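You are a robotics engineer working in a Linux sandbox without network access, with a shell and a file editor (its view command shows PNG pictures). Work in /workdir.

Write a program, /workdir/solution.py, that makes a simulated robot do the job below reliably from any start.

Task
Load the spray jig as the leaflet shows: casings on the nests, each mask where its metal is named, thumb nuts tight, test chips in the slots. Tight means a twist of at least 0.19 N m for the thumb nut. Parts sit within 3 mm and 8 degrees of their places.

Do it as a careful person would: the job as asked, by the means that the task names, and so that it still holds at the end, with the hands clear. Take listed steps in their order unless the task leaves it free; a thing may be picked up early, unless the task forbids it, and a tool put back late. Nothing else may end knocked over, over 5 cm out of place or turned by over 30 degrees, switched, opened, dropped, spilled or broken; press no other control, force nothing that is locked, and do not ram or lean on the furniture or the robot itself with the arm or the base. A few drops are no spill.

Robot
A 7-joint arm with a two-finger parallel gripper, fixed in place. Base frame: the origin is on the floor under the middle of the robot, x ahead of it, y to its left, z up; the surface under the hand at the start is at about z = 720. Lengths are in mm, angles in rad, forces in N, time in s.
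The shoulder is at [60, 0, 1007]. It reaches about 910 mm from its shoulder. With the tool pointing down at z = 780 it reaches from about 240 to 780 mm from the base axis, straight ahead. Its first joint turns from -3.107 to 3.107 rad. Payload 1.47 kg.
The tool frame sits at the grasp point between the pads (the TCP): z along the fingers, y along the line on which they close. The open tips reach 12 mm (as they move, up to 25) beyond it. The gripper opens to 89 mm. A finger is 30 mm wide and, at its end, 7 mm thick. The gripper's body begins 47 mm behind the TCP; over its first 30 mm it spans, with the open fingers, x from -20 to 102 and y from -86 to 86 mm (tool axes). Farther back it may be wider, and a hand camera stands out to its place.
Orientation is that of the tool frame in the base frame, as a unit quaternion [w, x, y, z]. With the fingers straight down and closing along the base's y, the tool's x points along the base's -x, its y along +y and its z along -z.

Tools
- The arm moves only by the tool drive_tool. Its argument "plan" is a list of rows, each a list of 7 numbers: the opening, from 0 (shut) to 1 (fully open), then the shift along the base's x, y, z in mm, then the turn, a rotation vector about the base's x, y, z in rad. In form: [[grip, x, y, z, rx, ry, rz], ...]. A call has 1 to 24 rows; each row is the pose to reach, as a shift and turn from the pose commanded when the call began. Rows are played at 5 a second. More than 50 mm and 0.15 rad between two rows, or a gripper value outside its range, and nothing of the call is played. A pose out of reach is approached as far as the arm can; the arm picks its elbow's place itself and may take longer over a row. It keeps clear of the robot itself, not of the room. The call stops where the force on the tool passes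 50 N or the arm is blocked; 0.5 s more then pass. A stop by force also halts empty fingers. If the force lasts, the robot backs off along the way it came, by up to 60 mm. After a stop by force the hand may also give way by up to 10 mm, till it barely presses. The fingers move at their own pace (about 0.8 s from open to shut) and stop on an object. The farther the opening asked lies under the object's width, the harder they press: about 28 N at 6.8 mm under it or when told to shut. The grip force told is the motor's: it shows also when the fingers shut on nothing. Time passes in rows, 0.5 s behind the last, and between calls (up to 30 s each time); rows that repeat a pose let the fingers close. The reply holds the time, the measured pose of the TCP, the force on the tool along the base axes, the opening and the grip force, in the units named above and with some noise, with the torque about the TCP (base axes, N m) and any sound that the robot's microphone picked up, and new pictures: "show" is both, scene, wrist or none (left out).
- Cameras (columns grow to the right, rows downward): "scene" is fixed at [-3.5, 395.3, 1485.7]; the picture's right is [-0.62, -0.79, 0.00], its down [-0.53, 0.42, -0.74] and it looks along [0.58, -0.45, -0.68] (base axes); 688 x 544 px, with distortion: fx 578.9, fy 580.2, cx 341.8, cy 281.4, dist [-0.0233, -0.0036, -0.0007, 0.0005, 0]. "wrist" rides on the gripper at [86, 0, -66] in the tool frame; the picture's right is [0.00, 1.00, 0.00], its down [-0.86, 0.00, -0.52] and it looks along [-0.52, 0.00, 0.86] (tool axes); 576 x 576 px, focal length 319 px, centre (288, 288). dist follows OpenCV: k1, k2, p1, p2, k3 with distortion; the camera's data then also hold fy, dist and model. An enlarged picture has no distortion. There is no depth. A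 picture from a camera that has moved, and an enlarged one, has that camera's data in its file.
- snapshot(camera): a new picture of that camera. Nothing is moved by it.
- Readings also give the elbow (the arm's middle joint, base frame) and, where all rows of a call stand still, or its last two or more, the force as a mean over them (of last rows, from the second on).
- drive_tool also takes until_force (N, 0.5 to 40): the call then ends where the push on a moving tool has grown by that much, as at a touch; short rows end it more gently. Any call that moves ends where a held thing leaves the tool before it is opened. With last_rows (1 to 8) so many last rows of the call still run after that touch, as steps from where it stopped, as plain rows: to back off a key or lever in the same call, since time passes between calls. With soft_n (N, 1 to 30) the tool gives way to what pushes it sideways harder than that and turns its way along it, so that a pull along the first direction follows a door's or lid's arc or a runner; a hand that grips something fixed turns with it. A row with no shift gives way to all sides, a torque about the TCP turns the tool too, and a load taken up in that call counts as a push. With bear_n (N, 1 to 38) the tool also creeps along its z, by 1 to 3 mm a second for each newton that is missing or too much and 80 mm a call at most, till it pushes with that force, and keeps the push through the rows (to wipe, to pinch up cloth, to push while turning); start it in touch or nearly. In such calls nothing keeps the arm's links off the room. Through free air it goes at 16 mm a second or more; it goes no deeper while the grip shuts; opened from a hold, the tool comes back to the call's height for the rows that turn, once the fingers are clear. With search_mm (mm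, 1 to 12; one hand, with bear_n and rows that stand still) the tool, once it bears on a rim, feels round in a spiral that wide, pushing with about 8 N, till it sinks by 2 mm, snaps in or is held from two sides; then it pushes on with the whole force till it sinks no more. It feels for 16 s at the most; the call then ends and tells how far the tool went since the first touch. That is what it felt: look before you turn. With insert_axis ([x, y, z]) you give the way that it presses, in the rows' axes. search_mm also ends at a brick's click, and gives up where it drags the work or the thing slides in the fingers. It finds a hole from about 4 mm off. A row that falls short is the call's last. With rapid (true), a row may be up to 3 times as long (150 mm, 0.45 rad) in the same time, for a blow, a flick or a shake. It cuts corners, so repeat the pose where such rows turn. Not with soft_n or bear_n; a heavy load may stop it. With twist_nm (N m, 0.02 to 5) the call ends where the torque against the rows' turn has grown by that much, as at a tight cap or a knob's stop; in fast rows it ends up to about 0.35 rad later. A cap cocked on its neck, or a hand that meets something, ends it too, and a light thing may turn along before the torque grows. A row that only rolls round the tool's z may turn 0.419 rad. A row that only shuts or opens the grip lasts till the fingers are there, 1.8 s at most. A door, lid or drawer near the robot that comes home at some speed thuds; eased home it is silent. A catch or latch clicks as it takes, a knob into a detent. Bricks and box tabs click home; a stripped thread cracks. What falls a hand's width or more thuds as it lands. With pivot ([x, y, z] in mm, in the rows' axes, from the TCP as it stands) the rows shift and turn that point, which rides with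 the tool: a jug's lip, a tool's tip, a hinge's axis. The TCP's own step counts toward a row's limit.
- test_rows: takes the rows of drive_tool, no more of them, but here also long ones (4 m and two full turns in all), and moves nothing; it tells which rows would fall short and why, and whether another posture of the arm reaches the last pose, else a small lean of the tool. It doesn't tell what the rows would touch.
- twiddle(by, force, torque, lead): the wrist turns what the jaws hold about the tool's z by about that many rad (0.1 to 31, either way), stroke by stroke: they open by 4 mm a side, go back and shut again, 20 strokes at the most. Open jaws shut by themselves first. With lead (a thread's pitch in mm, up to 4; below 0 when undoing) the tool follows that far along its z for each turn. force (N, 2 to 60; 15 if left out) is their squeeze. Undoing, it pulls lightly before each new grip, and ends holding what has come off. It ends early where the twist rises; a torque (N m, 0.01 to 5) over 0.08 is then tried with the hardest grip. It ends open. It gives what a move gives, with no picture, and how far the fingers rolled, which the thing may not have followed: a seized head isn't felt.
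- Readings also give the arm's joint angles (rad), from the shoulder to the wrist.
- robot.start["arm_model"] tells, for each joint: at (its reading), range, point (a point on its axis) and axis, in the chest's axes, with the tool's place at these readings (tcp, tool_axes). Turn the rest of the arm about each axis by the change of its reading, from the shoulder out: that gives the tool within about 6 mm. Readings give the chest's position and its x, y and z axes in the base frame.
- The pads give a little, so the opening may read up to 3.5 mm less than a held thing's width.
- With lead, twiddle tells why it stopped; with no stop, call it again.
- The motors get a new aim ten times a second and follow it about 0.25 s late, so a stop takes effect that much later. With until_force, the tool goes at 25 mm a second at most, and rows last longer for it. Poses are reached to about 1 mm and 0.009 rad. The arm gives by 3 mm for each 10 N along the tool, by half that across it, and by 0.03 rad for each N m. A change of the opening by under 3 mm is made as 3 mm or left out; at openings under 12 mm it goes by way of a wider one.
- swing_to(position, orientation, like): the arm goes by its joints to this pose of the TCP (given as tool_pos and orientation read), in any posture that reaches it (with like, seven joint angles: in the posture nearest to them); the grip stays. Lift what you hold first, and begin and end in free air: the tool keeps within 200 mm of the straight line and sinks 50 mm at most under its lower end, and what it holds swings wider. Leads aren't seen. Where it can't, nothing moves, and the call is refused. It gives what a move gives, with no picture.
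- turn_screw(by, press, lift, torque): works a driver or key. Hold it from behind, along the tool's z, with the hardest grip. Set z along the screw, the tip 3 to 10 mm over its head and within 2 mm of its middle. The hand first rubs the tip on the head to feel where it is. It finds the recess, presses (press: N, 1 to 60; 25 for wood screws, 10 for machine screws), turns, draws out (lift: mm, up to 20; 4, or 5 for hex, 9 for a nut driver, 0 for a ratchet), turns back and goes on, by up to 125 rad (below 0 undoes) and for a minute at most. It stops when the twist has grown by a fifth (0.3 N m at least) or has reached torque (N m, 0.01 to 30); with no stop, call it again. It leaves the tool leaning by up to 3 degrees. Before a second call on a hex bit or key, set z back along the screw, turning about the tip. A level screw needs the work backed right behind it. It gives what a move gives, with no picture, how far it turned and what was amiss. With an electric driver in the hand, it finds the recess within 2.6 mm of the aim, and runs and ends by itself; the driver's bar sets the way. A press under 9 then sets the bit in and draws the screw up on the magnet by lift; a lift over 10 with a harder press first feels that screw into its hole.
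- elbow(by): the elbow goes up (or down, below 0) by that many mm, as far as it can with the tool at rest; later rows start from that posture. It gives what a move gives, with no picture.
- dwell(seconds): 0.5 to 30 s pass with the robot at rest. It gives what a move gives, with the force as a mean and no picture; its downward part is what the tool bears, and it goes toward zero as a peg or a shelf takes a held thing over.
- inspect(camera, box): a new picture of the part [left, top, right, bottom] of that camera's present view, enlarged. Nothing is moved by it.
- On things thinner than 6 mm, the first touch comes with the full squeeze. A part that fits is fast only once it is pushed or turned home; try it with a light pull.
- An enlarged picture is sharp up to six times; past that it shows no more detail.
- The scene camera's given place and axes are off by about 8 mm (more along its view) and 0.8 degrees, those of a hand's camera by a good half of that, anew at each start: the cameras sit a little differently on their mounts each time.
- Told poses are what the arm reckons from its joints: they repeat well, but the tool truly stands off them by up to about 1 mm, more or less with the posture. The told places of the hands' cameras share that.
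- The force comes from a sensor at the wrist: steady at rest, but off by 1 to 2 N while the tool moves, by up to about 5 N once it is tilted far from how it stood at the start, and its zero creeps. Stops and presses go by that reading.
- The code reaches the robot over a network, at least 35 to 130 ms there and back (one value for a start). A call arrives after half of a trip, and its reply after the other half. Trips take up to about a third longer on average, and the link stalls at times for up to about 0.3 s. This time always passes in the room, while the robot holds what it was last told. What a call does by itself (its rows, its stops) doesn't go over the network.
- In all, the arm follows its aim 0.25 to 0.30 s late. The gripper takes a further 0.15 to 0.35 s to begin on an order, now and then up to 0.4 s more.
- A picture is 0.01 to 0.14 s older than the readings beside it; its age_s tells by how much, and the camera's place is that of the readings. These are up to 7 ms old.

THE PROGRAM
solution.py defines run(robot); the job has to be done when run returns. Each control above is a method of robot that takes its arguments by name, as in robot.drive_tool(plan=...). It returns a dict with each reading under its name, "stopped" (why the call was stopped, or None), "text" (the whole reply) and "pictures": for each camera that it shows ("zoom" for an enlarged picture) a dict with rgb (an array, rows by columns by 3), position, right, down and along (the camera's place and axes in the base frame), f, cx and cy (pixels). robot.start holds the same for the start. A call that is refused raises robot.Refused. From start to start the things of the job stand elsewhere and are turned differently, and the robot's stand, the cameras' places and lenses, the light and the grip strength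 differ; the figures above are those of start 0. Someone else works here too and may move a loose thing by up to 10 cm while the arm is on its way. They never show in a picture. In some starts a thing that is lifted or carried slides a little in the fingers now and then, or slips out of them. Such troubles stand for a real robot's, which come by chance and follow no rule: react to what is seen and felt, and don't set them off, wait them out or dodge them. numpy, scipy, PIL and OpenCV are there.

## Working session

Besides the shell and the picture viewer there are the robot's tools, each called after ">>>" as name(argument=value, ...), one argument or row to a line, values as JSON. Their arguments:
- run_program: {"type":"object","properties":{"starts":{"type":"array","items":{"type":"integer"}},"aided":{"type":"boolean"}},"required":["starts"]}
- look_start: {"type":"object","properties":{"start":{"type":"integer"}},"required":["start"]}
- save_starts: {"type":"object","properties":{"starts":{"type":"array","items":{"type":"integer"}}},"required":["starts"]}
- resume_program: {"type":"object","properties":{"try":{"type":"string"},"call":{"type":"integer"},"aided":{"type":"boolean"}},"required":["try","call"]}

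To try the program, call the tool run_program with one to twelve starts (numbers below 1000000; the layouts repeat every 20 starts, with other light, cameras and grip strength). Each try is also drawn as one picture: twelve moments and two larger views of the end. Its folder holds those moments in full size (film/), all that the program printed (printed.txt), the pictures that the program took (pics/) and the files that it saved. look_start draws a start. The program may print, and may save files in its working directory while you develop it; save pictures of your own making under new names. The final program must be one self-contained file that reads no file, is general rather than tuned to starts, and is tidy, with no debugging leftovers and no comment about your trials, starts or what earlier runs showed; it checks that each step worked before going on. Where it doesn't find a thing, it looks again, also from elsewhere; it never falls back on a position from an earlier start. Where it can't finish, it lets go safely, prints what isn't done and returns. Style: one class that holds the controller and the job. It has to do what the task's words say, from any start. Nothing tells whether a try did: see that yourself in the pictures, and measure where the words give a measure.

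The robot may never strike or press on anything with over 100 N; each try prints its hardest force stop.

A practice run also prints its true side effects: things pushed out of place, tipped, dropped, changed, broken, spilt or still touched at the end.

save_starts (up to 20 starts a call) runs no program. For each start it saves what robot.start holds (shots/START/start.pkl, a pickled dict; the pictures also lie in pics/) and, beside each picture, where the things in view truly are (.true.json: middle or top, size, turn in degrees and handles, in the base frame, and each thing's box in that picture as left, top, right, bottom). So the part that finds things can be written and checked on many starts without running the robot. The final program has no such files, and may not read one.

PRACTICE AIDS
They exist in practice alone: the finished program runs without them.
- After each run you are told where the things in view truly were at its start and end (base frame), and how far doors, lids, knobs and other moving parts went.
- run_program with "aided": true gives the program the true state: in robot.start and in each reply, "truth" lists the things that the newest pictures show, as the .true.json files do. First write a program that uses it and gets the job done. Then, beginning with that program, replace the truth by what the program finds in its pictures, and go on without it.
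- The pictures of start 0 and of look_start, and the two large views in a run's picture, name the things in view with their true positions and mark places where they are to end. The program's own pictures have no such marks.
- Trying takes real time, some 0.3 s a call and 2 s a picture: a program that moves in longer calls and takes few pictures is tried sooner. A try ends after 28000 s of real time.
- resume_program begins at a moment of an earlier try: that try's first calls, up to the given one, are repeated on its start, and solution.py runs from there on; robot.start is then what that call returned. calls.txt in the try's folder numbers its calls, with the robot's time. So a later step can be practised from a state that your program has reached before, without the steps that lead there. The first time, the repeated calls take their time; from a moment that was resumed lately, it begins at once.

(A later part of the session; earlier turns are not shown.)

```bash
cd /workdir && sed -n 400,760p work/ctl.py
```

```text
        exits = sorted((leg(start, via) for via in detours(start, 0.1)), key=lambda way: way.cost)[:6]
        for last in sorted((SimpleNamespace(via=via, way=leg(via, goal)) for via in detours(goal, 1)),
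                           key=lambda entry: entry.way.cost)[:6]:
            routes.append([leg(start, last.via), last.way])
            routes += [[first, leg(first.end, last.via), last.way] for first in exits]
        for way in min(routes, key=lambda route: sum(way.cost for way in route)):
            for end, step in ((self.aim, 12), (way.end, 28)):
                self.move(nudged(end, (way.z - end[2, 3]) * Z), step)
        self.move(nudged(goal, (self.lowest(goal, cloud, height) + 8 - goal[2, 3]) * Z), 12)

    # ------------------------------------------------------------ looking

    @staticmethod
    def told_camera(picture):
        return frame(picture["position"], np.array(picture["down"]), np.array(picture["along"]))

    def look(self, box=None):
        """A picture from the hand, or an enlarged part of it; the hand itself is blanked out."""
        if box is None:
            picture = self.robot.snapshot(camera="wrist")["pictures"]["wrist"]
        else:
            picture = self.robot.inspect(camera="wrist", box=box)["pictures"]["zoom"]
        view = make_view(picture, self.tool @ self.mount)
        view.tool = self.tool
        hand = hand_solids(self.reading["opening"] - 2)
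        return without(view, [apply(self.tool, solid) for solid in hand])

    def viewpoint(self, point, distance, heading=0.0, lean=0.3):
        """The tool's pose for looking at a point, or the nearest to it within reach."""
        tool = hand_pose((0, 0, 0), heading, lean)
        gaze = (tool @ self.mount)[:3, :3] @ unit(np.array([0, -0.24, 1]))
        tool[:3, 3] = point - distance * gaze - (tool @ self.mount)[:3, 3]
        tool[2, 3] = max(tool[2, 3], self.level + 100)
        if self.stretch(tool) < WRIST_NEAR and lean > -0.3:
            return self.viewpoint(point, distance, heading, lean - 0.05)
        while self.stretch(tool) > WRIST_REACH - 10:
            tool[:3, 3] += 5 * unit(self.shoulder - tool[:3, 3]) * (1, 1, 0)
        return tool

    def look_at(self, point, distance, heading=0.0, lean=0.3):
        self.travel(self.viewpoint(point, distance, heading, lean))
        return self.look()

    def mat_in(self, views):
        """The corners of the rectangle round the mat's green in these views."""
        points = []
        for view in views:
            green = cv2.morphologyEx(greens(view) * view.clear, cv2.MORPH_OPEN, np.ones((5, 5), np.uint8))
            count, labels, stats, _ = cv2.connectedComponentsWithStats(green)
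            areas = stats[:, cv2.CC_STAT_AREA] * (np.arange(count) > 0)
            rows, columns = np.nonzero((areas > max(0.15 * areas.max(), 500))[labels])
            points.append(onto_level(view, np.column_stack([columns, rows]), self.level))
        points = np.vstack(points)[:, :2].astype(np.float32)
        points = points[norm(points, axis=1) < 1100]
        if len(points) < 500:
            return None
        return np.column_stack([cv2.boxPoints(cv2.minAreaRect(points)), np.full(4, self.level)])

    def find_mat(self):
        picture = self.robot.start["pictures"]["scene"]
        self.mat = self.mat_in([make_view(picture, self.told_camera(picture))])
        if self.mat is None:
            # Take what lies within reach ahead, and let the hand's camera go over it.
            self.mat = rectangle((self.shoulder[0] + 520, 0), 200, 430, self.level)
        self.jaws(FULL_OPENING)
        self.drive(self.rows_to(self.viewpoint(self.mat.mean(axis=0), 330), 40))

    def overview(self, shift=(0, 0, 0), lean=0.3):
        """Pictures from high over the mat, from one end of it to the other."""
        length = max((self.mat[1] - self.mat[0], self.mat[2] - self.mat[1]), key=norm)
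        spots = [self.mat.mean(axis=0) + share * length + shift for share in (-0.29, 0, 0.29)]
        if norm(spots[0] - self.aim[:3, 3]) > norm(spots[-1] - self.aim[:3, 3]):
            spots.reverse()
        if self.opening < FULL_OPENING:
            self.jaws(FULL_OPENING)
        return [self.look_at(spot, 330, lean=lean) for spot in spots]

    def find_jig(self):
        """Find the jig, and use it to measure how the hand's camera truly sits on its mount."""
        for shift in (0 * X, -70 * X, 40 * X):
            views = self.overview(shift)
            best = SimpleNamespace(score=0)
            for view, rise in product(views, (-20, 0, 20)):
                spot = onto_level(view, view.centre * (1, 0.76), self.level + rise)[0]
                _, guess = scan(view, JIG, [pose(spot, yaw * Z) for yaw in np.arange(0, np.pi, 0.06)], 150)[0]
                for turn in spins(2):
                    found, score = refine([view], JIG, guess @ turn, (10, 10, 15, 0.01, 0.01, 0.05), 6)
                    if score > best.score:
                        best = SimpleNamespace(score=score, pose=frame(found[:3, 3], found[:3, 1], Z), view=view)
            if best.score > 0.7 and self.calibrate(best.pose, best.view):
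                for view in views:
                    view.camera = view.tool @ self.mount
                self.mat = self.mat_in(views)
                return
        raise RuntimeError("the jig was not found")

    def calibrate(self, jig, first_view):
        views = [first_view] + [self.look_at(jig[:3, 3], 215, heading, lean)
                                for heading, lean in ((-1.4, 0), (0, 0.55), (0, -0.2), (1.4, 0))]
        mount = self.mount

        def placing(index, values):
            camera = views[index].tool @ mount @ pose(values[4:7], values[7:])
            return inv(camera) @ nudged(jig, values[:3], values[3] * Z)

        for reach in (14, 6, 2):
            values, score = adjust(views, JIG, placing, (10, 10, 15, 0.03, 6, 6, 6, 0.012, 0.012, 0.012), reach)
            jig, mount = nudged(jig, values[:3], values[3] * Z), mount @ pose(values[4:7], values[7:])
        if score < 0.75:
            return False
        self.mount, self.level = mount, jig[2, 3]
        self.jig = SimpleNamespace(kind=JIG, pose=jig)
        first_view.camera = first_view.tool @ mount
        self.lay_out_seats(first_view)
        return True

    def lay_out_seats(self, view):
        """Each station's label has the colour of the metal that it names."""
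        labels = [colour_of(view, [apply(self.jig.pose, rectangle((LABEL_X, y), 5, 24, 10.2))]) for y in STATIONS]
        masks = min(permutations(MASKS), key=lambda order: sum(
            norm(label[1:] - mask.colour[1:3]) for label, mask in zip(labels, order)))
        for y, mask in zip(STATIONS, masks):
            self.seats += [make_seat(CASING, self.jig, turn @ pose((28, y * turn[1, 1], 22)), 10.5) for turn in spins(2)]
            self.seats += [make_seat(mask, self.jig, pose((0, y, 21)), 19),
                           make_seat(NUT, self.jig, pose((0, y, 46)), 1.5)]
        self.seats += [make_seat(CHIP, self.jig, pose((0, y, 32)), 13.7) for y in SLOTS]

    def follow(self, base, view):
        """Bring the pose of the jig or the holder, and of what sits on it, up to date."""
        view = without(view, self.part_solids())
        fits = [refine([view], base.kind, nudged(base.pose, shift), (1.5, 1.5, 0.3, 0, 0, 0.008), 2.5)
                for shift in (0 * X, *arc((0, 0), 3, 0, 0, 300, 6))]
        found, score = max(fits, key=lambda fit: fit[1] - 0.01 * norm((fit[0] - base.pose)[:3, 3]))
        if score < 0.45:
            return
        for part in self.parts:
            if part.seat and part.seat.base is base:
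                part.pose = found @ inv(base.pose) @ part.pose
        base.pose = found

    def candidates(self, view, kind, guesses, spacing=50):
        """Spots in the view where the thing's colour and outline show: (score, pose), best first."""
        alike = cv2.blur((colour_gap(colours(view), kind.colour) < 2) * view.clear.astype(np.float32), (13, 13))
        alike = cv2.dilate(alike, np.ones((spacing, spacing), np.uint8))
        found = []
        for spot in lattice(self.mat.min(axis=0) - (100, 75, 0), self.mat.max(axis=0) + (25, 75, 0), spacing):
            if sample(alike, project(view, spot)[None, None], cv2.BORDER_CONSTANT)[0, 0] > 0.4:
                score, guess = scan(view, kind, [nudged(guess, spot) for guess in guesses], 0.58 * spacing)[0]
                if score > 0.45 and colour_gap(colour_of(view, [apply(guess, kind.points)]), kind.colour) < 2.6:
                    found.append((score, guess))
        return sorted(found, key=lambda entry: -entry[0])

    def is_new(self, kind, found):
        """Whether a thing could stand so without being inside one that is known."""
        cores = [apply(inv(found), thing.pose[:3, 3]) for thing in (self.holder, *self.parts) if thing]
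        return all(np.any(np.abs(core) > kind.points.max(axis=0) + 2) for core in cores)

    def find_upright(self, views, kind, count):
        """Poses of up to count things of a kind that stand upright beside the jig."""
        guesses = [resting(kind, -Z, yaw, 0 * Z) for yaw in yaws(kind)]
        entries = [(score, guess, view) for view in views for score, guess in self.candidates(view, kind, guesses)]
        poses = []
        for score, guess, view in sorted(entries, key=lambda entry: -entry[0]):
            if len(poses) == count or score < 0.68 or self.over_jig(guess) or not self.is_new(kind, guess):
                continue
            if all(norm((guess - other)[:3, 3]) > 22 for other in poses):
                found, score = refine([view], kind, guess, (5, 5, 0, 0, 0, 0.15), 4)
                if score > 0.7:
                    poses.append(found)
        return poses

    def lacking(self, kind):
        return sum(seat.kind is kind for seat in self.seats) - sum(part.kind is kind for part in self.parts)

    def take_stock(self):
        """Find anew every part that is not on the jig; look from elsewhere while any is lacking."""
        self.parts = [part for part in self.parts if self.is_loaded(part) or part.inspected]
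        for shift, lean in ((0 * X, 0.3), (-110 * X, 0.3), (50 * X, 0.55)):
            views = self.overview(shift, lean)
            self.find_jig_again(views[1])
            self.find_holder(views)
            for kind in (*MASKS, CASING, NUT):
                if self.lacking(kind):
                    for found in self.find_upright(views, kind, self.lacking(kind)):
                        self.add_part(kind, found)
            for kind in (*MASKS, CASING, NUT, CHIP):
                if self.lacking(kind):
                    self.search_odd(views, kind)
                for y in (-100, 0, 100):
                    if self.lacking(kind) and self.mishaps:
                        self.search_near(kind, apply(self.jig.pose, y * Y))
            if not any(self.lacking(seat.kind) for seat in self.seats):
                # The first pictures, less the parts, tell later on what only looks like a part.
                self.bare = self.bare or [without(view, self.part_solids()) for view in views]
                return

    def find_jig_again(self, view):
        """Catch up with a jig that has been pushed farther than following it allows for."""
        view = without(view, self.part_solids())
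        spread = (5, 5, 0, 0, 0, 0.05)
        before = refine([view], JIG, self.jig.pose, spread, 4)
        _, guess = scan(view, JIG, [nudged(self.jig.pose, turn=yaw * Z) for yaw in np.arange(-0.9, 0.9, 0.05)], 110)[0]
        found, score = max(before, refine([view], JIG, guess, spread, 6), key=lambda entry: entry[1])
        if score > 0.5:
            for part in self.parts:
                if self.is_loaded(part):
                    part.pose = found @ inv(self.jig.pose) @ part.pose
            self.jig.pose = found

    def find_holder(self, views):
        """Find the chips' holder, and see which of its slots have a chip."""
        if not self.holder:
            for found in self.find_upright(views, HOLDER, 1):
                self.holder = SimpleNamespace(kind=HOLDER, pose=found)
                self.holder_seats = [make_seat(CHIP, self.holder, pose((x, 0, 14)), 15) for x in (-25, 25)]
        empty = [seat for seat in self.holder_seats if not self.part_on(seat)]
        if empty and self.lacking(CHIP):
            view = self.look_at(self.holder.pose[:3, 3], 190, lean=-0.15)
            self.follow(self.holder, view)
            for seat in empty:
                found, score = refine([view], CHIP_HEAD, pose_of(seat), (1, 1, 0, 0, 0, 0.03), 2)
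                if score > 0.62 and self.lacking(CHIP):
                    self.add_part(CHIP, found, seat)

    def add_part(self, kind, found, seat=None, inspected=False):
        self.parts.append(SimpleNamespace(kind=kind, pose=found, seat=seat, inspected=inspected))

    def among_known(self, view, kind):
        """The view for seeking one more part of a kind: blind to the others of that kind, to the
        edges of all known things and to what these hide."""
        view = without(view, [solid for part in self.parts if part.kind is kind for solid in solids_of(part)])
        view.ground = self.height_map(-2)
        for thing in self.things():
            points, _ = outline(thing.kind, apply(inv(thing.pose), view.camera[:3, 3]), 0.8)
            points = apply(thing.pose, points)
            for uv in np.clip(project(view, points[in_sight(view, points)]), -9, 4000):
                cv2.circle(view.clear, uv.round().astype(int).tolist(), 2, 0, -1)
        return view

    def search_odd(self, views, kind):
        """Look for parts that lie askew, upside down or on top of something."""
        guesses = all_ways(kind, 5 * Z)[::5]
        entries = [entry for view in views
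                   for entry in self.candidates(self.among_known(view, kind), kind, guesses, 70)]
        tried = []
        for _, guess in sorted(entries, key=lambda entry: -entry[0]):
            spot = guess[:3, 3]
            if self.lacking(kind) and len(tried) < 3 and self.is_new(kind, guess) and all(
                    norm(spot - other) > 45 for other in tried):
                tried.append(spot)
                self.search_near(kind, spot)

    def search_near(self, kind, spot):
        """Look at a spot from three sides for a part that lies any way. Tells if it was found."""
        spot = np.array([spot[0], spot[1], self.level + 10])
        if self.opening < FULL_OPENING:
            self.jaws(FULL_OPENING)
        ahead = np.arctan2(spot[1], spot[0])
        views = [self.look_at(spot, 190, ahead + heading, lean)
                 for heading, lean in ((-1.1, 0), (1.1, 0), (0, 0.45))]
        self.follow(self.jig, views[-1])
        views = [self.among_known(view, kind) for view in views]
        for seat in self.seats + self.holder_seats:
            if seat.kind is kind and not self.part_on(seat) and norm(pose_of(seat)[:2, 3] - spot[:2]) < SEARCH_REACH:
                start = nudged(pose_of(seat), -THREAD_RUN / 2 * (kind is NUT) * Z)
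                found, score = refine(views, CHIP_HEAD if kind is CHIP else kind, start,
                                      (3, 3, 3, 0.1, 0.1, 0.1), 4)
                if score > 0.52 and self.is_seated(kind, found, seat):
                    self.add_part(kind, found, seat)
                    seat.done = kind is not NUT
                    return True
        found = self.identify(views, kind, spot)
        if found is not None:
            self.add_part(kind, self.laid_to_rest(views, kind, found), inspected=True)
        return found is not None

    def laid_to_rest(self, views, kind, found):
        """The pose made level, if the part lies just about level on what is under it."""
        down = max((*kind.rests, Z, -Z), key=lambda down: -found[2, :3] @ down)
        level = nudged(found, turn=np.cross(found[:3, :3] @ down, -Z))
        points = apply(level, kind.points)
        gap = points[:, 2].min() - self.height_map(0)(level[:3, 3])
        if -found[2, :3] @ down < np.cos(0.25) or abs(gap) > 3.5:
            return found
        level, score = refine(views, kind, nudged(level, -gap * Z), (3, 3, 0, 0, 0, 0.1), 2)
        return level if score > refine(views, kind, found, (1, 1, 0, 0, 0, 0.01), 1)[1] - 0.12 else found

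    def identify(self, views, kind, spot):
        """The pose of a part near the spot that all the views bear out, or None."""
        guesses, ground, support = all_ways(kind, spot), views[0].ground, self.height_map(2)

        def sunk_in(view, guess):
            slides = np.arange(-80, 30, 1.5)[:, None] * unit((guess - view.camera)[:3, 3])
            points = apply(guess, kind.points) + slides[:, None]
            return nudged(guess, slides[np.argmax((points[..., 2] < ground(points)).any(axis=1))])

        def fitted(found):
            for span in (6, 2.5, 1.5):
                found, score = refine(views, kind, found, (5, 5, 5, 0.3, 0.3, 0.3), span)
            # It neither sinks in nor floats, has the right colour and was not there from the first.
            points, body = apply(found, kind.points), apply(found, kind.body)
            unrest = max((ground(points) - points[:, 2]).max(), (body[:, 2] - support(body)).min())
            colour = np.median([colour_of(view, [points]) for view in views], axis=0)
            before = max([refine([view], kind, found, (1, 1, 0, 0, 0, 0.02), 1.5)[1] for view in self.bare] + [0])
            score -= 0.04 * max(unrest - 2, 0) + (colour_gap(colour, kind.colour) > 3) + max(before - 0.45, 0)
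            return SimpleNamespace(pose=found, score=score, merit=evidence(views, kind, found, score))

        trials = [sunk_in(view, guess) for view in views
                  for _, guess in scan(view, kind, guesses, SEARCH_REACH)[:40]]
        trials.sort(key=lambda trial: -sum(scan(view, kind, [trial], 5)[0][0] for view in views))
        fits = sorted(map(fitted, trials[:20]), key=lambda fit: -fit.score)
        # Turned over, or by a third, a part may look much the same.
        for turns in (spins(3)[1:], [TURNED_OVER]):
            fits += [fitted(sunk_in(views[-1], fit.pose @ turn)) for fit in fits[:3] for turn in turns]
            fits.sort(key=lambda fit: -fit.score)
        best = max(fits, key=lambda fit: fit.merit)
        # In the open a part shows all of its outline; against the jig some of it is lost.
        needed = 0.68 if self.over_jig(best.pose, kind.radius) else 0.87 if kind is CHIP else 0.82
        return best.pose if fits[0].score > needed else None

    def is_seated(self, kind, found, seat):
        wanted = pose_of(seat)
        if kind is NUT:
            # A nut may be anywhere along its thread.
            wanted = nudged(wanted, np.clip(found[2, 3] - wanted[2, 3], -THREAD_RUN, 0) * Z)
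        distance, turn = misfit(kind, found, wanted)
        return distance < 2.5 and turn < 0.13

    def sits(self, part, view):
        """Whether the view shows the part in its seat."""
        kind = CHIP_HEAD if part.kind is CHIP else part.kind
        above = [solid for other in self.parts if other is not part and other.pose[2, 3] > part.pose[2, 3] + 5
                 for solid in solids_of(other)]
        found, score = refine([without(view, above)], kind, part.pose, (2, 2, 0.7, 0.04, 0.04, 0.1), 3)
        return score > 0.55 and self.is_seated(part.kind, found, part.seat)

    def see_in_hand(self):
        """Measure how the held part lies in the fingers. Tells whether that succeeded."""
        held = self.held
        kind, expected = held.part.kind, self.tool @ held.inside
        wrist = self.robot.start["pictures"]["wrist"]
        uv = project(make_view(wrist, self.tool @ self.mount), apply(expected, kind.points))
        half = int(min(np.ptp(uv, axis=0).max() / 2 + 30, 280))
        middle = np.clip((uv.min(axis=0) + uv.max(axis=0)) / 2, half, wrist["rgb"].shape[0] - half).astype(int)
        view = self.look([int(edge) for edge in (*(middle - half), *(middle + half))])
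        across, along = self.tool[:3, 1], self.tool[:3, 2]
        guesses = [nudged(expected, slide * along, turn * across)
                   for slide in (0, 4, 8, -4) for turn in np.arange(-0.75, 0.8, 0.15)]
        starts = [expected] + [guess for _, guess in scan(view, kind, guesses, 9, along)[:4]]
        # A chip's long edges lie flush with the pads; other parts may rock a little.
        spread = np.array([2, 1, 2, 0 if kind is CHIP else 0.03, 0.08, 0.05])
        axes = frame(apply(expected, held.centre), across, across * across[2] - Z)
        fits = [refine([view], kind, start, spread, 2, axes) for start in starts]
        best = int(np.argmax([score + 0.05 * (index == 0) for index, (_, score) in enumerate(fits)]))
        found, score = fits[best]
        # A small part's size tells little of its distance, so a small level shift is not believed.
        shift = apply(inv(axes) @ found, held.centre)[0]
        if (kind is NUT or kind is CHIP) and abs(shift) < 2.5:
            ray = found[:3, 3] - view.camera[:3, 3]
            start = nudged(found, -shift * ray / (ray @ axes[:3, 0]))
            axes[:3, 3] = apply(start, held.centre)
```

```bash
cd /workdir && sed -n 760,1080p work/ctl.py; cat work/harness.py work/h_drop.py work/h_lim.py
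```

```text
            axes[:3, 3] = apply(start, held.centre)
            found, _ = refine([view], kind, start, spread * (0, 1, 1, 1, 1, 1), 1.5, axes)
        if score > 0.5:
            held.inside = inv(self.tool) @ found
        held.part.pose = self.tool @ held.inside
        return score > 0.5

    # ------------------------------------------------------------ planning

    def free_spots(self, part, count=3):
        """Spots on the mat with room for the part and the hand, nearest to the part first."""
        height = self.height_map(part.kind.radius + 30, but=part)
        spots = lattice(self.mat.min(axis=0) + (35, 35, 0), self.mat.max(axis=0) - (35, 35, 0), 12)
        stretch = np.maximum(norm(spots[:, :2] - self.shoulder[:2], axis=1) - WRIST_REACH + 80, 0)
        cost = norm(spots - part.pose[:3, 3], axis=1) + 10 * stretch + 100 * (height(spots) - self.level)
        chosen = []
        for spot in spots[np.argsort(cost)]:
            if len(chosen) < count and all(norm(spot - other) > 60 for other in chosen):
                chosen.append(spot * (1, 1, 0) + self.level * Z)
        return chosen

    def stopovers(self, part, upright):
        """Places where a part may be set down, upright or not, to be gripped anew."""
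        kind = part.kind
        goals = [make_goal(seat, turn) for seat in self.holder_seats
                 if upright and kind is CHIP and not self.part_on(seat) for turn in kind.turns]
        for rank, spot in enumerate(self.free_spots(part)):
            goals += [make_goal(make_seat(kind, None, resting(kind, down, yaw, spot)), np.eye(4),
                                0.3 * rank + 10 * upright * (1 + down[2]))
                      for down in kind.rests if (down[2] < -0.5) == upright for yaw in np.arange(12) * np.pi / 6]
        return goals

    def plan(self, part, seats):
        """The easiest grip on a part that also serves for putting it on a seat, or on the way to one."""
        final = [make_goal(seat, turn, -norm(pose_of(seat)[:2, 3]) / 500)
                 for seat in seats for turn in part.kind.turns]
        upright, lying = self.stopovers(part, True), self.stopovers(part, False)
        for limit, (goals, onward) in product(
                (EASY_PLAN, np.inf), ((final, None), (upright, final), (lying, final + upright))):
            plan = self.best_plan(part, part.pose, goals, limit, onward)
            if plan:
                return plan
        self.push_clear(part)
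        self.lose(part, f"the {part.kind.name} had to be pushed clear to be gripped")

    def best_plan(self, part, start, goals, limit, onward=None):
        """The easiest way, costing less than the limit, to take a part from the pose start to one
        of the goals, or None. With onward, there has to be a way from that goal to one of these."""
        holds = holds_on(part.kind, start)
        if not (holds and goals):
            return None
        picks = np.array([tool for _, tool in holds])
        puts = np.array([goal.pose @ inv(start) for goal in goals])[None] @ picks[:, None]
        extras = 0.05 * np.abs(wrapped(heading_of(puts) - heading_of(picks)[:, None]))
        extras += [goal.cost for goal in goals] + self.random.uniform(0, 0.02 * self.mishaps, extras.shape)
        extras += [[(norm(hold.centre[:2]) / 28) ** 2] for hold, _ in holds]
        screwed = np.array([goal.seat.kind is NUT and goal.seat.base is self.jig for goal in goals])
        extras[screwed & (puts[..., 2, 2] > -np.cos(0.045))] = np.inf
        costs = self.strain(picks)[:, None] + self.strain(puts) + extras
        height = self.height_map(2, but=part)
        # A chip may lie flat, and is then taken with the finger tips pressed to the ground.
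        gap = -0.8 if part.kind is CHIP else 1.7

        @lru_cache(None)
        def bites_at(pick):
            return clear_bites(bites(*holds[pick], start), holds[pick][0].width, picks[pick], height, gap)

        @lru_cache(None)
        def leads_on(goal):
            return not onward or self.best_plan(part, goals[goal].pose, onward, limit)

        best, least = None, limit
        for pick, goal in zip(*np.unravel_index(np.argsort(costs, axis=None), costs.shape)):
            if costs[pick, goal] >= least:
                break
            hold, ends = holds[pick][0], np.array([picks[pick], puts[pick, goal]])
            usable = [bite for bite in bites_at(pick) if not (screwed[goal] and bite.shift[0])]
            for bite in clear_bites(usable, hold.width, ends[1], height, abs(gap))[:1]:
                cost = extras[pick, goal] + bite.cost + self.strain(ends @ pose(bite.shift)).sum()
                if cost < least and leads_on(goal):
                    least = cost
                    best = SimpleNamespace(width=hold.width, centre=hold.centre, goal=goals[goal], cost=cost,
                                           inside=inv(ends[0] @ pose(bite.shift)) @ start)
        return best

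    # ------------------------------------------------------------ picking and putting

    def pick(self, part, plan):
        tool = part.pose @ inv(plan.inside)
        back = unit(Z - tool[:3, 1] * tool[2, 1])
        self.opening = plan.width + ROOM_TO_GRIP
        self.travel(nudged(tool, 42 * back))
        self.see_again(part, self.look())
        tool = part.pose @ inv(plan.inside)
        self.move(nudged(tool, 30 * back))
        self.feel_to(nudged(tool, 5 * back), 5)
        # A flat part is taken with the finger tips down on what it lies on.
        beyond = 2.5 if np.ptp(apply(part.pose, part.kind.points)[:, 2]) < 7 else 0
        if self.feel_to(nudged(tool, -beyond * back)) > beyond + 2.5:
            self.lose(part, f"the fingers met something beside the {part.kind.name}")
        self.jaws(plan.width - 9)
        if abs(self.reading["opening"] - plan.width + 0.5) > 3:
            self.jaws(plan.width + ROOM_TO_GRIP)
            self.lose(part, f"the fingers did not close on the {part.kind.name}")
        inside = inv(self.tool) @ part.pose
        inside[1, 3] = plan.inside[1, 3]
        self.held = SimpleNamespace(part=part, width=plan.width, centre=plan.centre, inside=inside)
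        part.seat = None
        if part.kind is NUT and min(part.pose[2, 2], -tool[2, 2]) > 0.99:
            self.grip_narrowest(plan.width)
        if self.feel_to(nudged(self.aim, 8 * Z), force=9) > 5 and self.reading["stopped"]:
            self.held = None
            self.lose(part, f"the {part.kind.name} is stuck")

    def grip_narrowest(self, width):
        """A knurl is not quite round, and sits steadiest in the jaws where it is narrowest."""
        height, cloud = self.height_map(2, but=self.held.part), hand_points(width + ROOM_TO_GRIP)
        for _ in range(2):
            turned = nudged(self.aim, turn=0.26 * Z)
            if self.reading["opening"] < width - 1.4 or self.lowest(turned, cloud, height) > turned[2, 3]:
                return
            self.jaws(width + ROOM_TO_GRIP)
            self.move(turned)
            self.jaws(width - 9)

    def push_clear(self, part):
        """With the shut fingers, push a part that cannot be gripped along the freest way."""
        height, cloud = self.height_map(1, but=part), hand_points(0)
        centre, points = part.pose[:3, 3], apply(part.pose, part.kind.points)
        core = centre + (points - centre) * (0.7, 0.7, 1)
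        crowded, refuge = self.height_map(part.kind.radius + 15, but=part), self.free_spots(part, 1)[0]
        options = []
        for angle, turn in product(heading_of(self.jig.pose) + np.arange(16) * np.pi / 8, range(4)):
            way = towards(angle)
            behind = ((centre - points) @ way).max() + (7 if turn % 2 else 15) + 5
            steps = np.arange(20, 130, 5)
            crowding = np.abs(crowded(centre + steps[:, None] * way) - self.level)
            length = steps[np.argmin(crowding + steps / 20)]
            tool = hand_pose(centre - behind * way, angle + turn * np.pi / 2, 0)
            z = max(self.lowest(nudged(tool, step * way), cloud, height) for step in range(0, length + 6, 5))
            tool[2, 3] = max(z + 1.5, points[:, 2].min() + 1 + reach_of_tips(0))
            bite = points[:, 2].max() - tool[2, 3] + reach_of_tips(0)
            snag = max((height(core + step * way) - points[:, 2].min()).max() for step in range(10, length, 5))
            cost = self.strain(tool) + self.strain(nudged(tool, length * way)) + length / 100
            cost += max(snag, 0) / 2 + max(6 - bite, 0) + 20 * (bite < 1.5) + crowding.min() / 10
            cost += norm(centre + length * way - refuge) / 100 + self.random.uniform(0, 0.5 * self.mishaps)
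            options.append((cost, tool, (length + 5) * way))
        cost, tool, shift = min(options, key=lambda option: option[0])
        if np.isfinite(cost):
            self.opening = 0.0
            self.travel(nudged(tool, 40 * Z))
            self.feel_to(tool, 4)
            start = self.tool
            self.feel_to(nudged(self.aim, shift), 4, force=8)
            # It is sought part of the way along, as it may have been left behind.
            part.pose = nudged(part.pose, 0.65 * (self.tool - start)[:3, 3])
            self.move(nudged(self.aim, -3 * unit(shift)))

    def see_again(self, part, view):
        """Measure a part from close by, and notice if it or one beside it has been moved."""
        kind = CHIP_HEAD if part.seat and part.kind is CHIP else part.kind
        guesses = [nudged(part.pose, turn=yaw * Z) for yaw in (0, -0.12, 0.12)]
        _, guess = scan(view, kind, guesses, 4)[0]
        fits = [refine([view], kind, start, (3, 3, 0, 0, 0, 0.1), 2) for start in (part.pose, guess)]
        found, score = max(fits, key=lambda entry: entry[1])
        if score < (0.5 if part.inspected or part.seat else 0.75):
            self.lose(part, f"the {part.kind.name} is not as it was")
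        if not (part.inspected or part.seat) and self.mishaps:
            turned = refine([view], kind, found @ TURNED_OVER, (3, 3, 0, 0, 0, 0.1), 2)
            if turned[1] > 0.85 and evidence([view], kind, *turned) > evidence([view], kind, found, score):
                self.lose(part, f"the {part.kind.name} may be upside down")
        part.pose = found
        for other in self.parts:
            inside = sample(view.clear, project(view, apply(other.pose, other.kind.points))[None], cv2.BORDER_CONSTANT)
            if not other.seat and other is not part and inside.all() and scan(view, other.kind, [other.pose], 4)[0][0] < 0.3:
                self.lose(other, f"a {other.kind.name} has been moved")

    def put(self, seat, turn):
        """Carry the held part to a seat, lower it in by feel, let go and see that it sits."""
        held, part = self.held, self.held.part
        self.carry(pose_of(seat) @ turn @ inv(held.inside))
        hover = self.aim
        for offset in SEARCH_PATTERN:
            seen = self.see_in_hand()
            if seat.base:
                self.follow(seat.base, self.look())
            tool = pose_of(seat) @ turn @ inv(held.inside)
            tool = nudged(tool, apply(pose(turn=heading_of(tool) * Z), (*offset, 0)))
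            if seat.base and not (seen and self.can_seat(seat, tool)):
                raise RuntimeError(f"the {part.kind.name} has shifted in the fingers")
            self.move(nudged(tool, max(hover[2, 3] - tool[2, 3], seat.depth + 6) * Z), 12)
            if self.lower_in(seat, tool) or not seat.base:
                break
            self.move(nudged(self.aim, (hover[2, 3] - self.aim[2, 3]) * Z), 8)
        else:
            raise RuntimeError(f"the {part.kind.name} does not go into its place")
        part.pose, part.seat, part.inspected = pose_of(seat) @ turn, seat if seat.base else None, False
        self.held, seat.done = None, part.kind is not NUT
        if part.kind is NUT and part.seat:
            self.screw_down(part)
            return
        self.let_go(held.width)
        if not part.seat:
            self.lose(part, f"the {part.kind.name} was set down to be gripped anew")
        if not self.sits(part, self.look()):
            self.lose(part, f"the {part.kind.name} does not sit right")

    def can_seat(self, seat, tool):
        """Whether the hand fits in, with the part as it now lies in the fingers."""
        held = self.held
        lowest = self.lowest(tool, hand_points(held.width + ROOM_TO_GRIP), self.height_map(0, but=held.part))
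        return np.isfinite(self.strain(tool)) and lowest < tool[2, 3] + 0.25 * seat.depth

    def lower_in(self, seat, tool):
        """Lower the held part by feel. Tells whether it went all the way into its seat."""
        home = tool[2, 3] + max(0.25 * seat.depth, 2.5)
        self.feel_to(nudged(tool, (seat.depth + 3) * Z), 5)
        self.feel_to(nudged(tool, -2.5 * Z), 0.7 if seat.kind is NUT else 1.5)
        if home < self.tool[2, 3] < tool[2, 3] + seat.depth - 1.5:
            self.drive([self.aim] * 8, soft_n=1, bear_n=8)
            self.drive([self.aim] * 4, bear_n=2.5)
        if self.tool[2, 3] > home:
            return False
        return seat.kind is not NUT or not seat.base or self.catch_thread(pose_of(seat))

    def let_go(self, width):
        self.jaws(width + ROOM_TO_GRIP)
        self.move(nudged(self.aim, 45 * unit(Z - self.aim[:3, 1] * self.aim[2, 1])), 15)

    def set_aside(self):
        """Set the held part down on a free spot, as nearly upright as the hand can manage."""
        held, part = self.held, self.held.part
        part.pose = self.tool @ held.inside
        height, cloud = self.height_map(2, but=part), hand_points(held.width + ROOM_TO_GRIP)
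        as_it_is = nudged(self.tool, (self.free_spots(part, 1)[0] - part.pose[:3, 3]) * (1, 1, 0))
        options = [(30.0, as_it_is)]
        for upright in (True, False):
            for goal in self.stopovers(part, upright):
                tool = goal.pose @ inv(held.inside)
                if not goal.seat.base and np.isfinite(self.strain(tool)):
                    fall = max(self.lowest(tool, cloud, height) - tool[2, 3], 0)
                    options.append((fall + self.strain(tool) + goal.cost + 8 * (not upright), tool))
        _, tool = min(options, key=lambda option: option[0])
        try:
            self.carry(tool)
        except RuntimeError:
            # If the arm cannot get there, the part is lowered where it is.
            if not self.held:
                raise
        fall = apply(self.tool @ held.inside, part.kind.points)[:, 2].min() - self.level
        self.feel_to(nudged(self.aim, -(fall + MAT_THICKNESS + 4) * Z))
        part.pose = self.tool @ held.inside
        self.parts = [other for other in self.parts if other is not part]
        self.held, self.astray = None, part
        self.let_go(held.width)

    # ------------------------------------------------------------ the thumb nuts

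    def catch_thread(self, stud):
        """Press the nut on its stud and start it. A light pull tells whether it has caught."""
        self.drive([self.aim] * 5, soft_n=1, bear_n=4)
        self.drive([stud @ pose(turn=-angle * Z) @ inv(stud) @ self.aim for angle in np.arange(1, 9) / 10],
                   soft_n=1, bear_n=4)
        caught = self.feel_to(nudged(self.aim, 5 * Z), 0.6, force=8) > 3
        if not caught:
            self.move(stud @ pose(turn=0.8 * Z) @ inv(stud) @ self.aim)
        return caught

    def screw_down(self, part):
        """Run a nut down its stud and tighten it."""
        height = pose_of(part.seat)[2, 3] - THREAD_RUN + reach_of_tips(NUT_WIDTH)
        tool = hand_pose((*part.pose[:2, 3], height), self.bearing(part.pose), 0)
        self.jaws(NUT_WIDTH + ROOM_TO_GRIP)
        if norm((self.tool - tool)[:2, 3]) > 15 or self.tool[2, 3] > height + 20:
            self.travel(nudged(tool, 30 * Z))
            self.feel_to(tool, 4)
            if self.reading["stopped"]:
                self.lose(part, "the fingers met something beside the thumb nut")
        twists = list(FINAL_TWISTS)
        for _ in range(4 + len(twists)):
            self.move(hand_pose(tool[:3, 3], heading_of(self.aim), 0), 5)
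            self.reading = self.robot.twiddle(by=25, torque=0.15, lead=1.0)
            self.aim, self.opening = self.tool, self.reading["opening"]
            if self.opening < NUT_WIDTH - 5 or not twists:
                break
            if self.reading["stopped"]:
                self.move(nudged(tool, (self.aim - tool)[:3, 3] * (1, 1, 0)), 5)
                if self.tighten(twists.pop(0)):
                    self.let_go(NUT_WIDTH)
                    part.pose = nudged(pose_of(part.seat), -THREAD_RUN * Z)
                    part.seat.done = self.sits(part, self.look())
                    break
        if not part.seat.done:
            self.lose(part, "the thumb nut did not screw down")

    def tighten(self, twist):
        """Turn the nut on slowly with the hardest grip. Tells whether it resisted with this
        twist twice, each time from a fresh grip."""
        for _ in range(2):
            self.jaws(0)
            gripped = abs(self.reading["opening"] - NUT_WIDTH) < 4
            if gripped:
                self.drive([nudged(self.aim, turn=-0.04 * row * Z) for row in range(1, 21)], twist_nm=twist)
            resisted = gripped and "torque" in (self.reading["stopped"] or "")
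            self.jaws(NUT_WIDTH + ROOM_TO_GRIP)
            if not resisted:
                return False
        return True


def run(robot):
    JigLoader(robot).run()


# ======== DEV HARNESS
import pickle, time, traceback, sys, os
np.set_printoptions(precision=2, suppress=True, linewidth=200)
_LOG = open('log.txt', 'w'); _META = []
def _pp(T): return np.r_[T[:3, 3], np.degrees(Rotation.from_matrix(T[:3, :3]).as_euler('xyz'))].round(1)
def _log(*a): _LOG.write(' '.join(str(x) for x in a) + '\n'); _LOG.flush()
_print = print
def print(*a):
    _log('##', *a)
    if not (globals().get('QUIET') and str(a[0]).startswith('Trying')): _print(*a)
_FITS = []
_refine = refine
def refine(views, kind, start, spread, reach=2.5, axes=None):
    r = _refine(views, kind, start, spread, reach, axes); _FITS.append((kind.name, start, r[0], r[1], [getattr(v, 'n', None) for v in views])); return r
_EV = []; _EP = []; _evidence = evidence
def evidence(views, kind, placed, score): _EV.append(float(score)); _EP.append(placed); return _evidence(views, kind, placed, score)
def _wrap(name, after):
    f = getattr(JigLoader, name)
    def g(self, *a, **k):
        n = len(_FITS); before = self.held.inside.copy() if self.held else None
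        try: r = f(self, *a, **k)
        except Exception as e:
            if not isinstance(e, (RuntimeError, KeyboardInterrupt, _R.Refused)) and not getattr(e, 'logged', 0): _log(traceback.format_exc()); _print(traceback.format_exc()[-300:]); e.logged = 1
            if name == 'see_again': _log('  see_again failed', [round(x[3], 2) for x in _FITS[n:]])
            raise
        msg = after(self, a, r, _FITS[n:], before)
        if msg is not None: _log(f'{self.reading["clock"]:.0f}/{_R.n} {name}', *msg)
        return r
    setattr(JigLoader, name, g)
def _d(a, b): return np.r_[(b - a)[:3, 3], np.degrees(turn_of(b @ inv(a)))].round(2)
def _sc(F): return np.array([x[3] for x in F])
_wrap('drive', lambda s, a, r, F, b: None if r or s.reading['stopped'] else ('SHORT', _d(a[0][-1], s.tool), s.reading['joint angles'], s.reading['contact_force'], s.reading['text'][:160].replace('\n', ' | ')))
_wrap('check_jig', lambda s, a, r, F, b: (s.reading['joint angles'],))

_wrap('catch_thread', lambda s, a, r, F, b: (r, _d(a[0], s.tool), s.reading['contact_force']))
_wrap('push_clear', lambda s, a, r, F, b: (_pp(a[0].pose), _pp(s.tool)))
_wrap('calibrate', lambda s, a, r, F, b: (r, s.jig and _pp(s.jig.pose), _pp(s.mount), [x.kind.name[:3] for x in s.seats if 'mask' in x.kind.name]))
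_wrap('take_stock', lambda s, a, r, F, b: (*['%s:%.0f,%.0f,%.0f' % (p.kind.name[:3], *_pp(p.pose)[[0, 1, 5]]) for p in s.parts if not s.is_loaded(p)], _sc(F[:20])))
_wrap('plan', lambda s, a, r, F, b: (a[0].kind.name, _pp(a[0].pose), '->', _pp(r.goal.pose), 'c %.1f' % r.cost, r.width, r.centre, 'in', r.inside[:3, 3].round(1), 'head/lean', [(round(float(heading_of(T)), 2), round(float(np.arcsin(T[2, 0])), 2)) for T in (a[0].pose @ inv(r.inside), r.goal.pose @ inv(r.inside))]))
_wrap('see_again', lambda s, a, r, F, b: (_d(F[0][1], a[0].pose), _sc(F)))
_wrap('pick', lambda s, a, r, F, b: ('op', s.reading['opening'], s.reading['gripper_force'], 'err', _d(a[1].inside, s.held.inside)))
_wrap('see_in_hand', lambda s, a, r, F, b: (_d(b, s.held.inside), _sc(F)))
_wrap('follow', lambda s, a, r, F, b: (_d(F[0][1], a[0].pose), _sc(F)[[0, _sc(F).argmax()]]))
_wrap('sits', lambda s, a, r, F, b: (r, _d(F[0][1], F[0][2]), _sc(F)))
_wrap('feel_to', lambda s, a, r, F, b: (_d(a[0], s.tool)[:3], s.reading['contact_force']) if s.reading['stopped'] else None)
_wrap('identify', lambda s, a, r, F, b: (a[1].name, a[2].round(), None if r is None else _pp(r), np.array(sorted({round(x, 2) for x in _EV[-29:]})[::-1][:6])))
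_wrap('lower_in', lambda s, a, r, F, b: (r, _d(a[1], s.tool)[:3], s.reading['contact_force']))
_wrap('laid_to_rest', lambda s, a, r, F, b: (_pp(r), _sc(F)))
_wrap('search_near', lambda s, a, r, F, b: (a[0].name, r, r and (_pp(s.parts[-1].pose), s.parts[-1].seat is not None)))
_wrap('tighten', lambda s, a, r, F, b: (r, _pp(s.tool), s.reading['opening']))
_wrap('set_aside', lambda s, a, r, F, b: (_pp(s.astray.pose),))
def _look(s, a, r, F, b):
    r.n = _R.n; _META.append(dict(n=_R.n, tool=s.tool, camera=r.camera, f=r.f, centre=r.centre, opening=s.reading['opening'], zoom=bool(a), parts=[(p.kind.name, p.pose) for p in s.parts], jig=s.jig and s.jig.pose))
_wrap('look', _look)
class _Robot:
    def __init__(s, r): s.r = r; s.n = 0; s.q = None; s.start = r.start; s.Refused = r.Refused
    def __getattr__(s, name):
        def call(**k):
            try: r = getattr(s.r, name)(**k)
            except s.Refused as e: _log('REFUSED', name, s.q, e); raise
            s.n += 1
            if name == 'swing_to': _log(f'{r["clock"]:.0f}/{s.n} swing', s.q, '->', r['joint angles'])
            s.q = r.get('joint angles')
            if name == 'twiddle': _log(f'{r["clock"]:.0f}/{s.n} twiddle', r['tool_pos'], r.get('fingers rolled'), r.get('strokes'), r['contact_force'], 'q7', r['joint angles'][6], 'op', r['opening'], r['stopped'])
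            elif 'twist_nm' in k: _log('  twist', k['twist_nm'], r['opening'], r['gripper_force'], r['ft_torque'][2], (r['stopped'] or '')[:70])
            elif r.get('stopped') and 'until_force' not in k: _log('STOP', r['tool_pos'], r['contact_force'], r['stopped'])
            if 'sound' in r and r['sound']: _log('sound', r['sound'])
            return r
        return call
_KINDS = {k.name: k for k in (CASING, *MASKS, NUT, CHIP, HOLDER, JIG)}
class _P(pickle.Pickler):
    def persistent_id(s, o): return next((n for n, k in _KINDS.items() if k is o), None)
class _U(pickle.Unpickler):
    def persistent_load(s, n): return _KINDS[n]
def _saving(name):
    f = getattr(JigLoader, name)
    def g(self, *a):
        _P(open(f'state{_R.n}.pkl', 'wb')).dump({k: v for k, v in vars(self).items() if k not in ('robot', 'reading', 'bare') and not callable(v)}); _log('@', _R.n, name)
        return f(self, *a)
    setattr(JigLoader, name, g)
_saving('transfer'); _saving('recover')
def run(robot):
    global _R
    _R = _Robot(robot); t = time.process_time()
    if 'STATE' in globals():
        import io, base64
        j = JigLoader.__new__(JigLoader); vars(j).update(_U(io.BytesIO(base64.b64decode(STATE))).load()); j.bare = []; j.robot = _R; _R.n = STATE_N; j.reading = robot.start
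        _R.start = _R.drive_tool(plan=[[min(j.opening / 89, 1), 0, 0, 0, 0, 0, 0]], show='wrist'); j.reading = _R.start; j.find_mat = j.find_jig = lambda: None
        def once(): del j.take_stock
        j.take_stock = once
    else: j = JigLoader(_R)
    if 'HOOK' in globals(): HOOK(j)
    j.run(); _log('cpu', round(time.process_time() - t))
    pickle.dump((_META, _FITS), open('meta.pkl', 'wb'))
# forced drops; scenario by start position
_SCN = {271.5: 'casing', 431.0: 'mask', 436.1: 'nut', 460.1: 'chip', 454.8: 'casing', 499.0: 'mask', 396.1: 'nut', 361.6: 'chip', 462.2: 'casing', 424.0: 'mask', 425.8: 'nut', 445.9: 'chip',
        406.9: 'casing', 321.6: 'mask', 442.1: 'nut', 428.4: 'chip', 282.4: 'casing', 443.7: 'mask', 406.8: 'nut', 452.4: 'chip'}
_POS = {271.5: -268, 431.0: -169, 436.1: -296, 460.1: 53, 454.8: -86, 499.0: -190, 396.1: -252, 361.6: 150, 462.2: -25, 424.0: 324, 425.8: -196, 445.9: 124, 406.9: 346, 321.6: 274, 442.1: 175, 428.4: 182, 282.4: -289, 443.7: -132, 406.8: -346, 452.4: 97}
SEED = 1
def HOOK(j):
    global MOST_MISHAPS
    MOST_MISHAPS = globals().get("LIMIT", 13)
    p = j.robot.start['tool_pos']; key = min(_SCN, key=lambda k: abs(k - p[0]) + abs(_POS[k] - p[1])); what = globals().get('WHAT') or _SCN[key]
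    rng = np.random.default_rng(int(abs(p[0] * 10) + abs(p[1] * 1000)) + SEED); _log('SCENARIO', what)
    keep = {'casing': ('casing',), 'mask': ('casing', 'mask'), 'nut': ('mask', 'nut'), 'chip': ('mask', 'chip')}[what]
    left = [globals().get('DROPS') or {'casing': 6, 'mask': 4, 'nut': 4, 'chip': 4}[what]]; lay, put = j.lay_out_seats, j.put; last = [None]
    def lay2(view):
        lay(view)
        for s in j.seats: s.done = not s.kind.name.endswith(keep)
    def put2(seat, turn):
        part = j.held.part
        n_open = len(j.open_seats(what))
        if part.kind.name.endswith(what) and seat.base is j.jig and left[0] and (last[0] != n_open or left[0] >= n_open):
            left[0] -= 1; last[0] = n_open
            spot = j.jig.pose[:3, 3] + (rng.uniform(-90, 70), rng.uniform(-150, 150), 0)
            wild = rng.random() < 0.5
            tool = hand_pose(spot + 150 * Z, heading_of(j.aim) * 0.3 + rng.uniform(-0.5, 0.5), rng.uniform(-0.1, 1.0) if wild else rng.uniform(0, 0.2))
            if not np.isfinite(j.strain(tool)): tool = hand_pose(spot + 150 * Z, 0, 0.3)
            j.move(nudged(j.aim, (800 + 50 - j.aim[2, 3]) * Z), 12); j.move(nudged(tool, (860 - tool[2, 3]) * Z), 28)
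            pts = part.kind.points; cloud = np.vstack([hand_points(j.held.width + 30), apply(j.held.inside, lattice(pts.min(0), pts.max(0), 9))])
            z = j.lowest(j.aim, cloud, j.height_map(45, but=part)) + 10
            j.move(nudged(j.aim, (z - j.aim[2, 3]) * Z), 12)
            way = towards(rng.uniform(0, 6.28)); inside = j.held.inside; w = j.held.width; j.held = None
            part.pose = nudged(j.tool @ inside, 15 * way); j.opening = min(w + 30, 89)
            j.drive([nudged(j.aim, way * s) for s in (5, 15, 30, 40, 40)])
            _log('FORCED', part.kind.name, _pp(part.pose)); j.lose(part, 'forced drop')
        put(seat, turn)
    def screw(part):
        j.let_go(NUT_WIDTH); part.seat.done = True
    j.lay_out_seats, j.put, j.screw_down = lay2, put2, screw
def HOOK(j):
    global MOST_MISHAPS
    j.mishaps = 0; MOST_MISHAPS = 7
    put = j.put; n0 = sum(s.done for s in j.seats)
    def put2(seat, turn):
        put(seat, turn)
        if sum(s.done for s in j.seats) >= n0 + globals().get('STEPS', 1): raise KeyboardInterrupt
    def work(w=j.work):
        try: w()
        except KeyboardInterrupt: print('step done')
    j.put, j.work = put2, work
```

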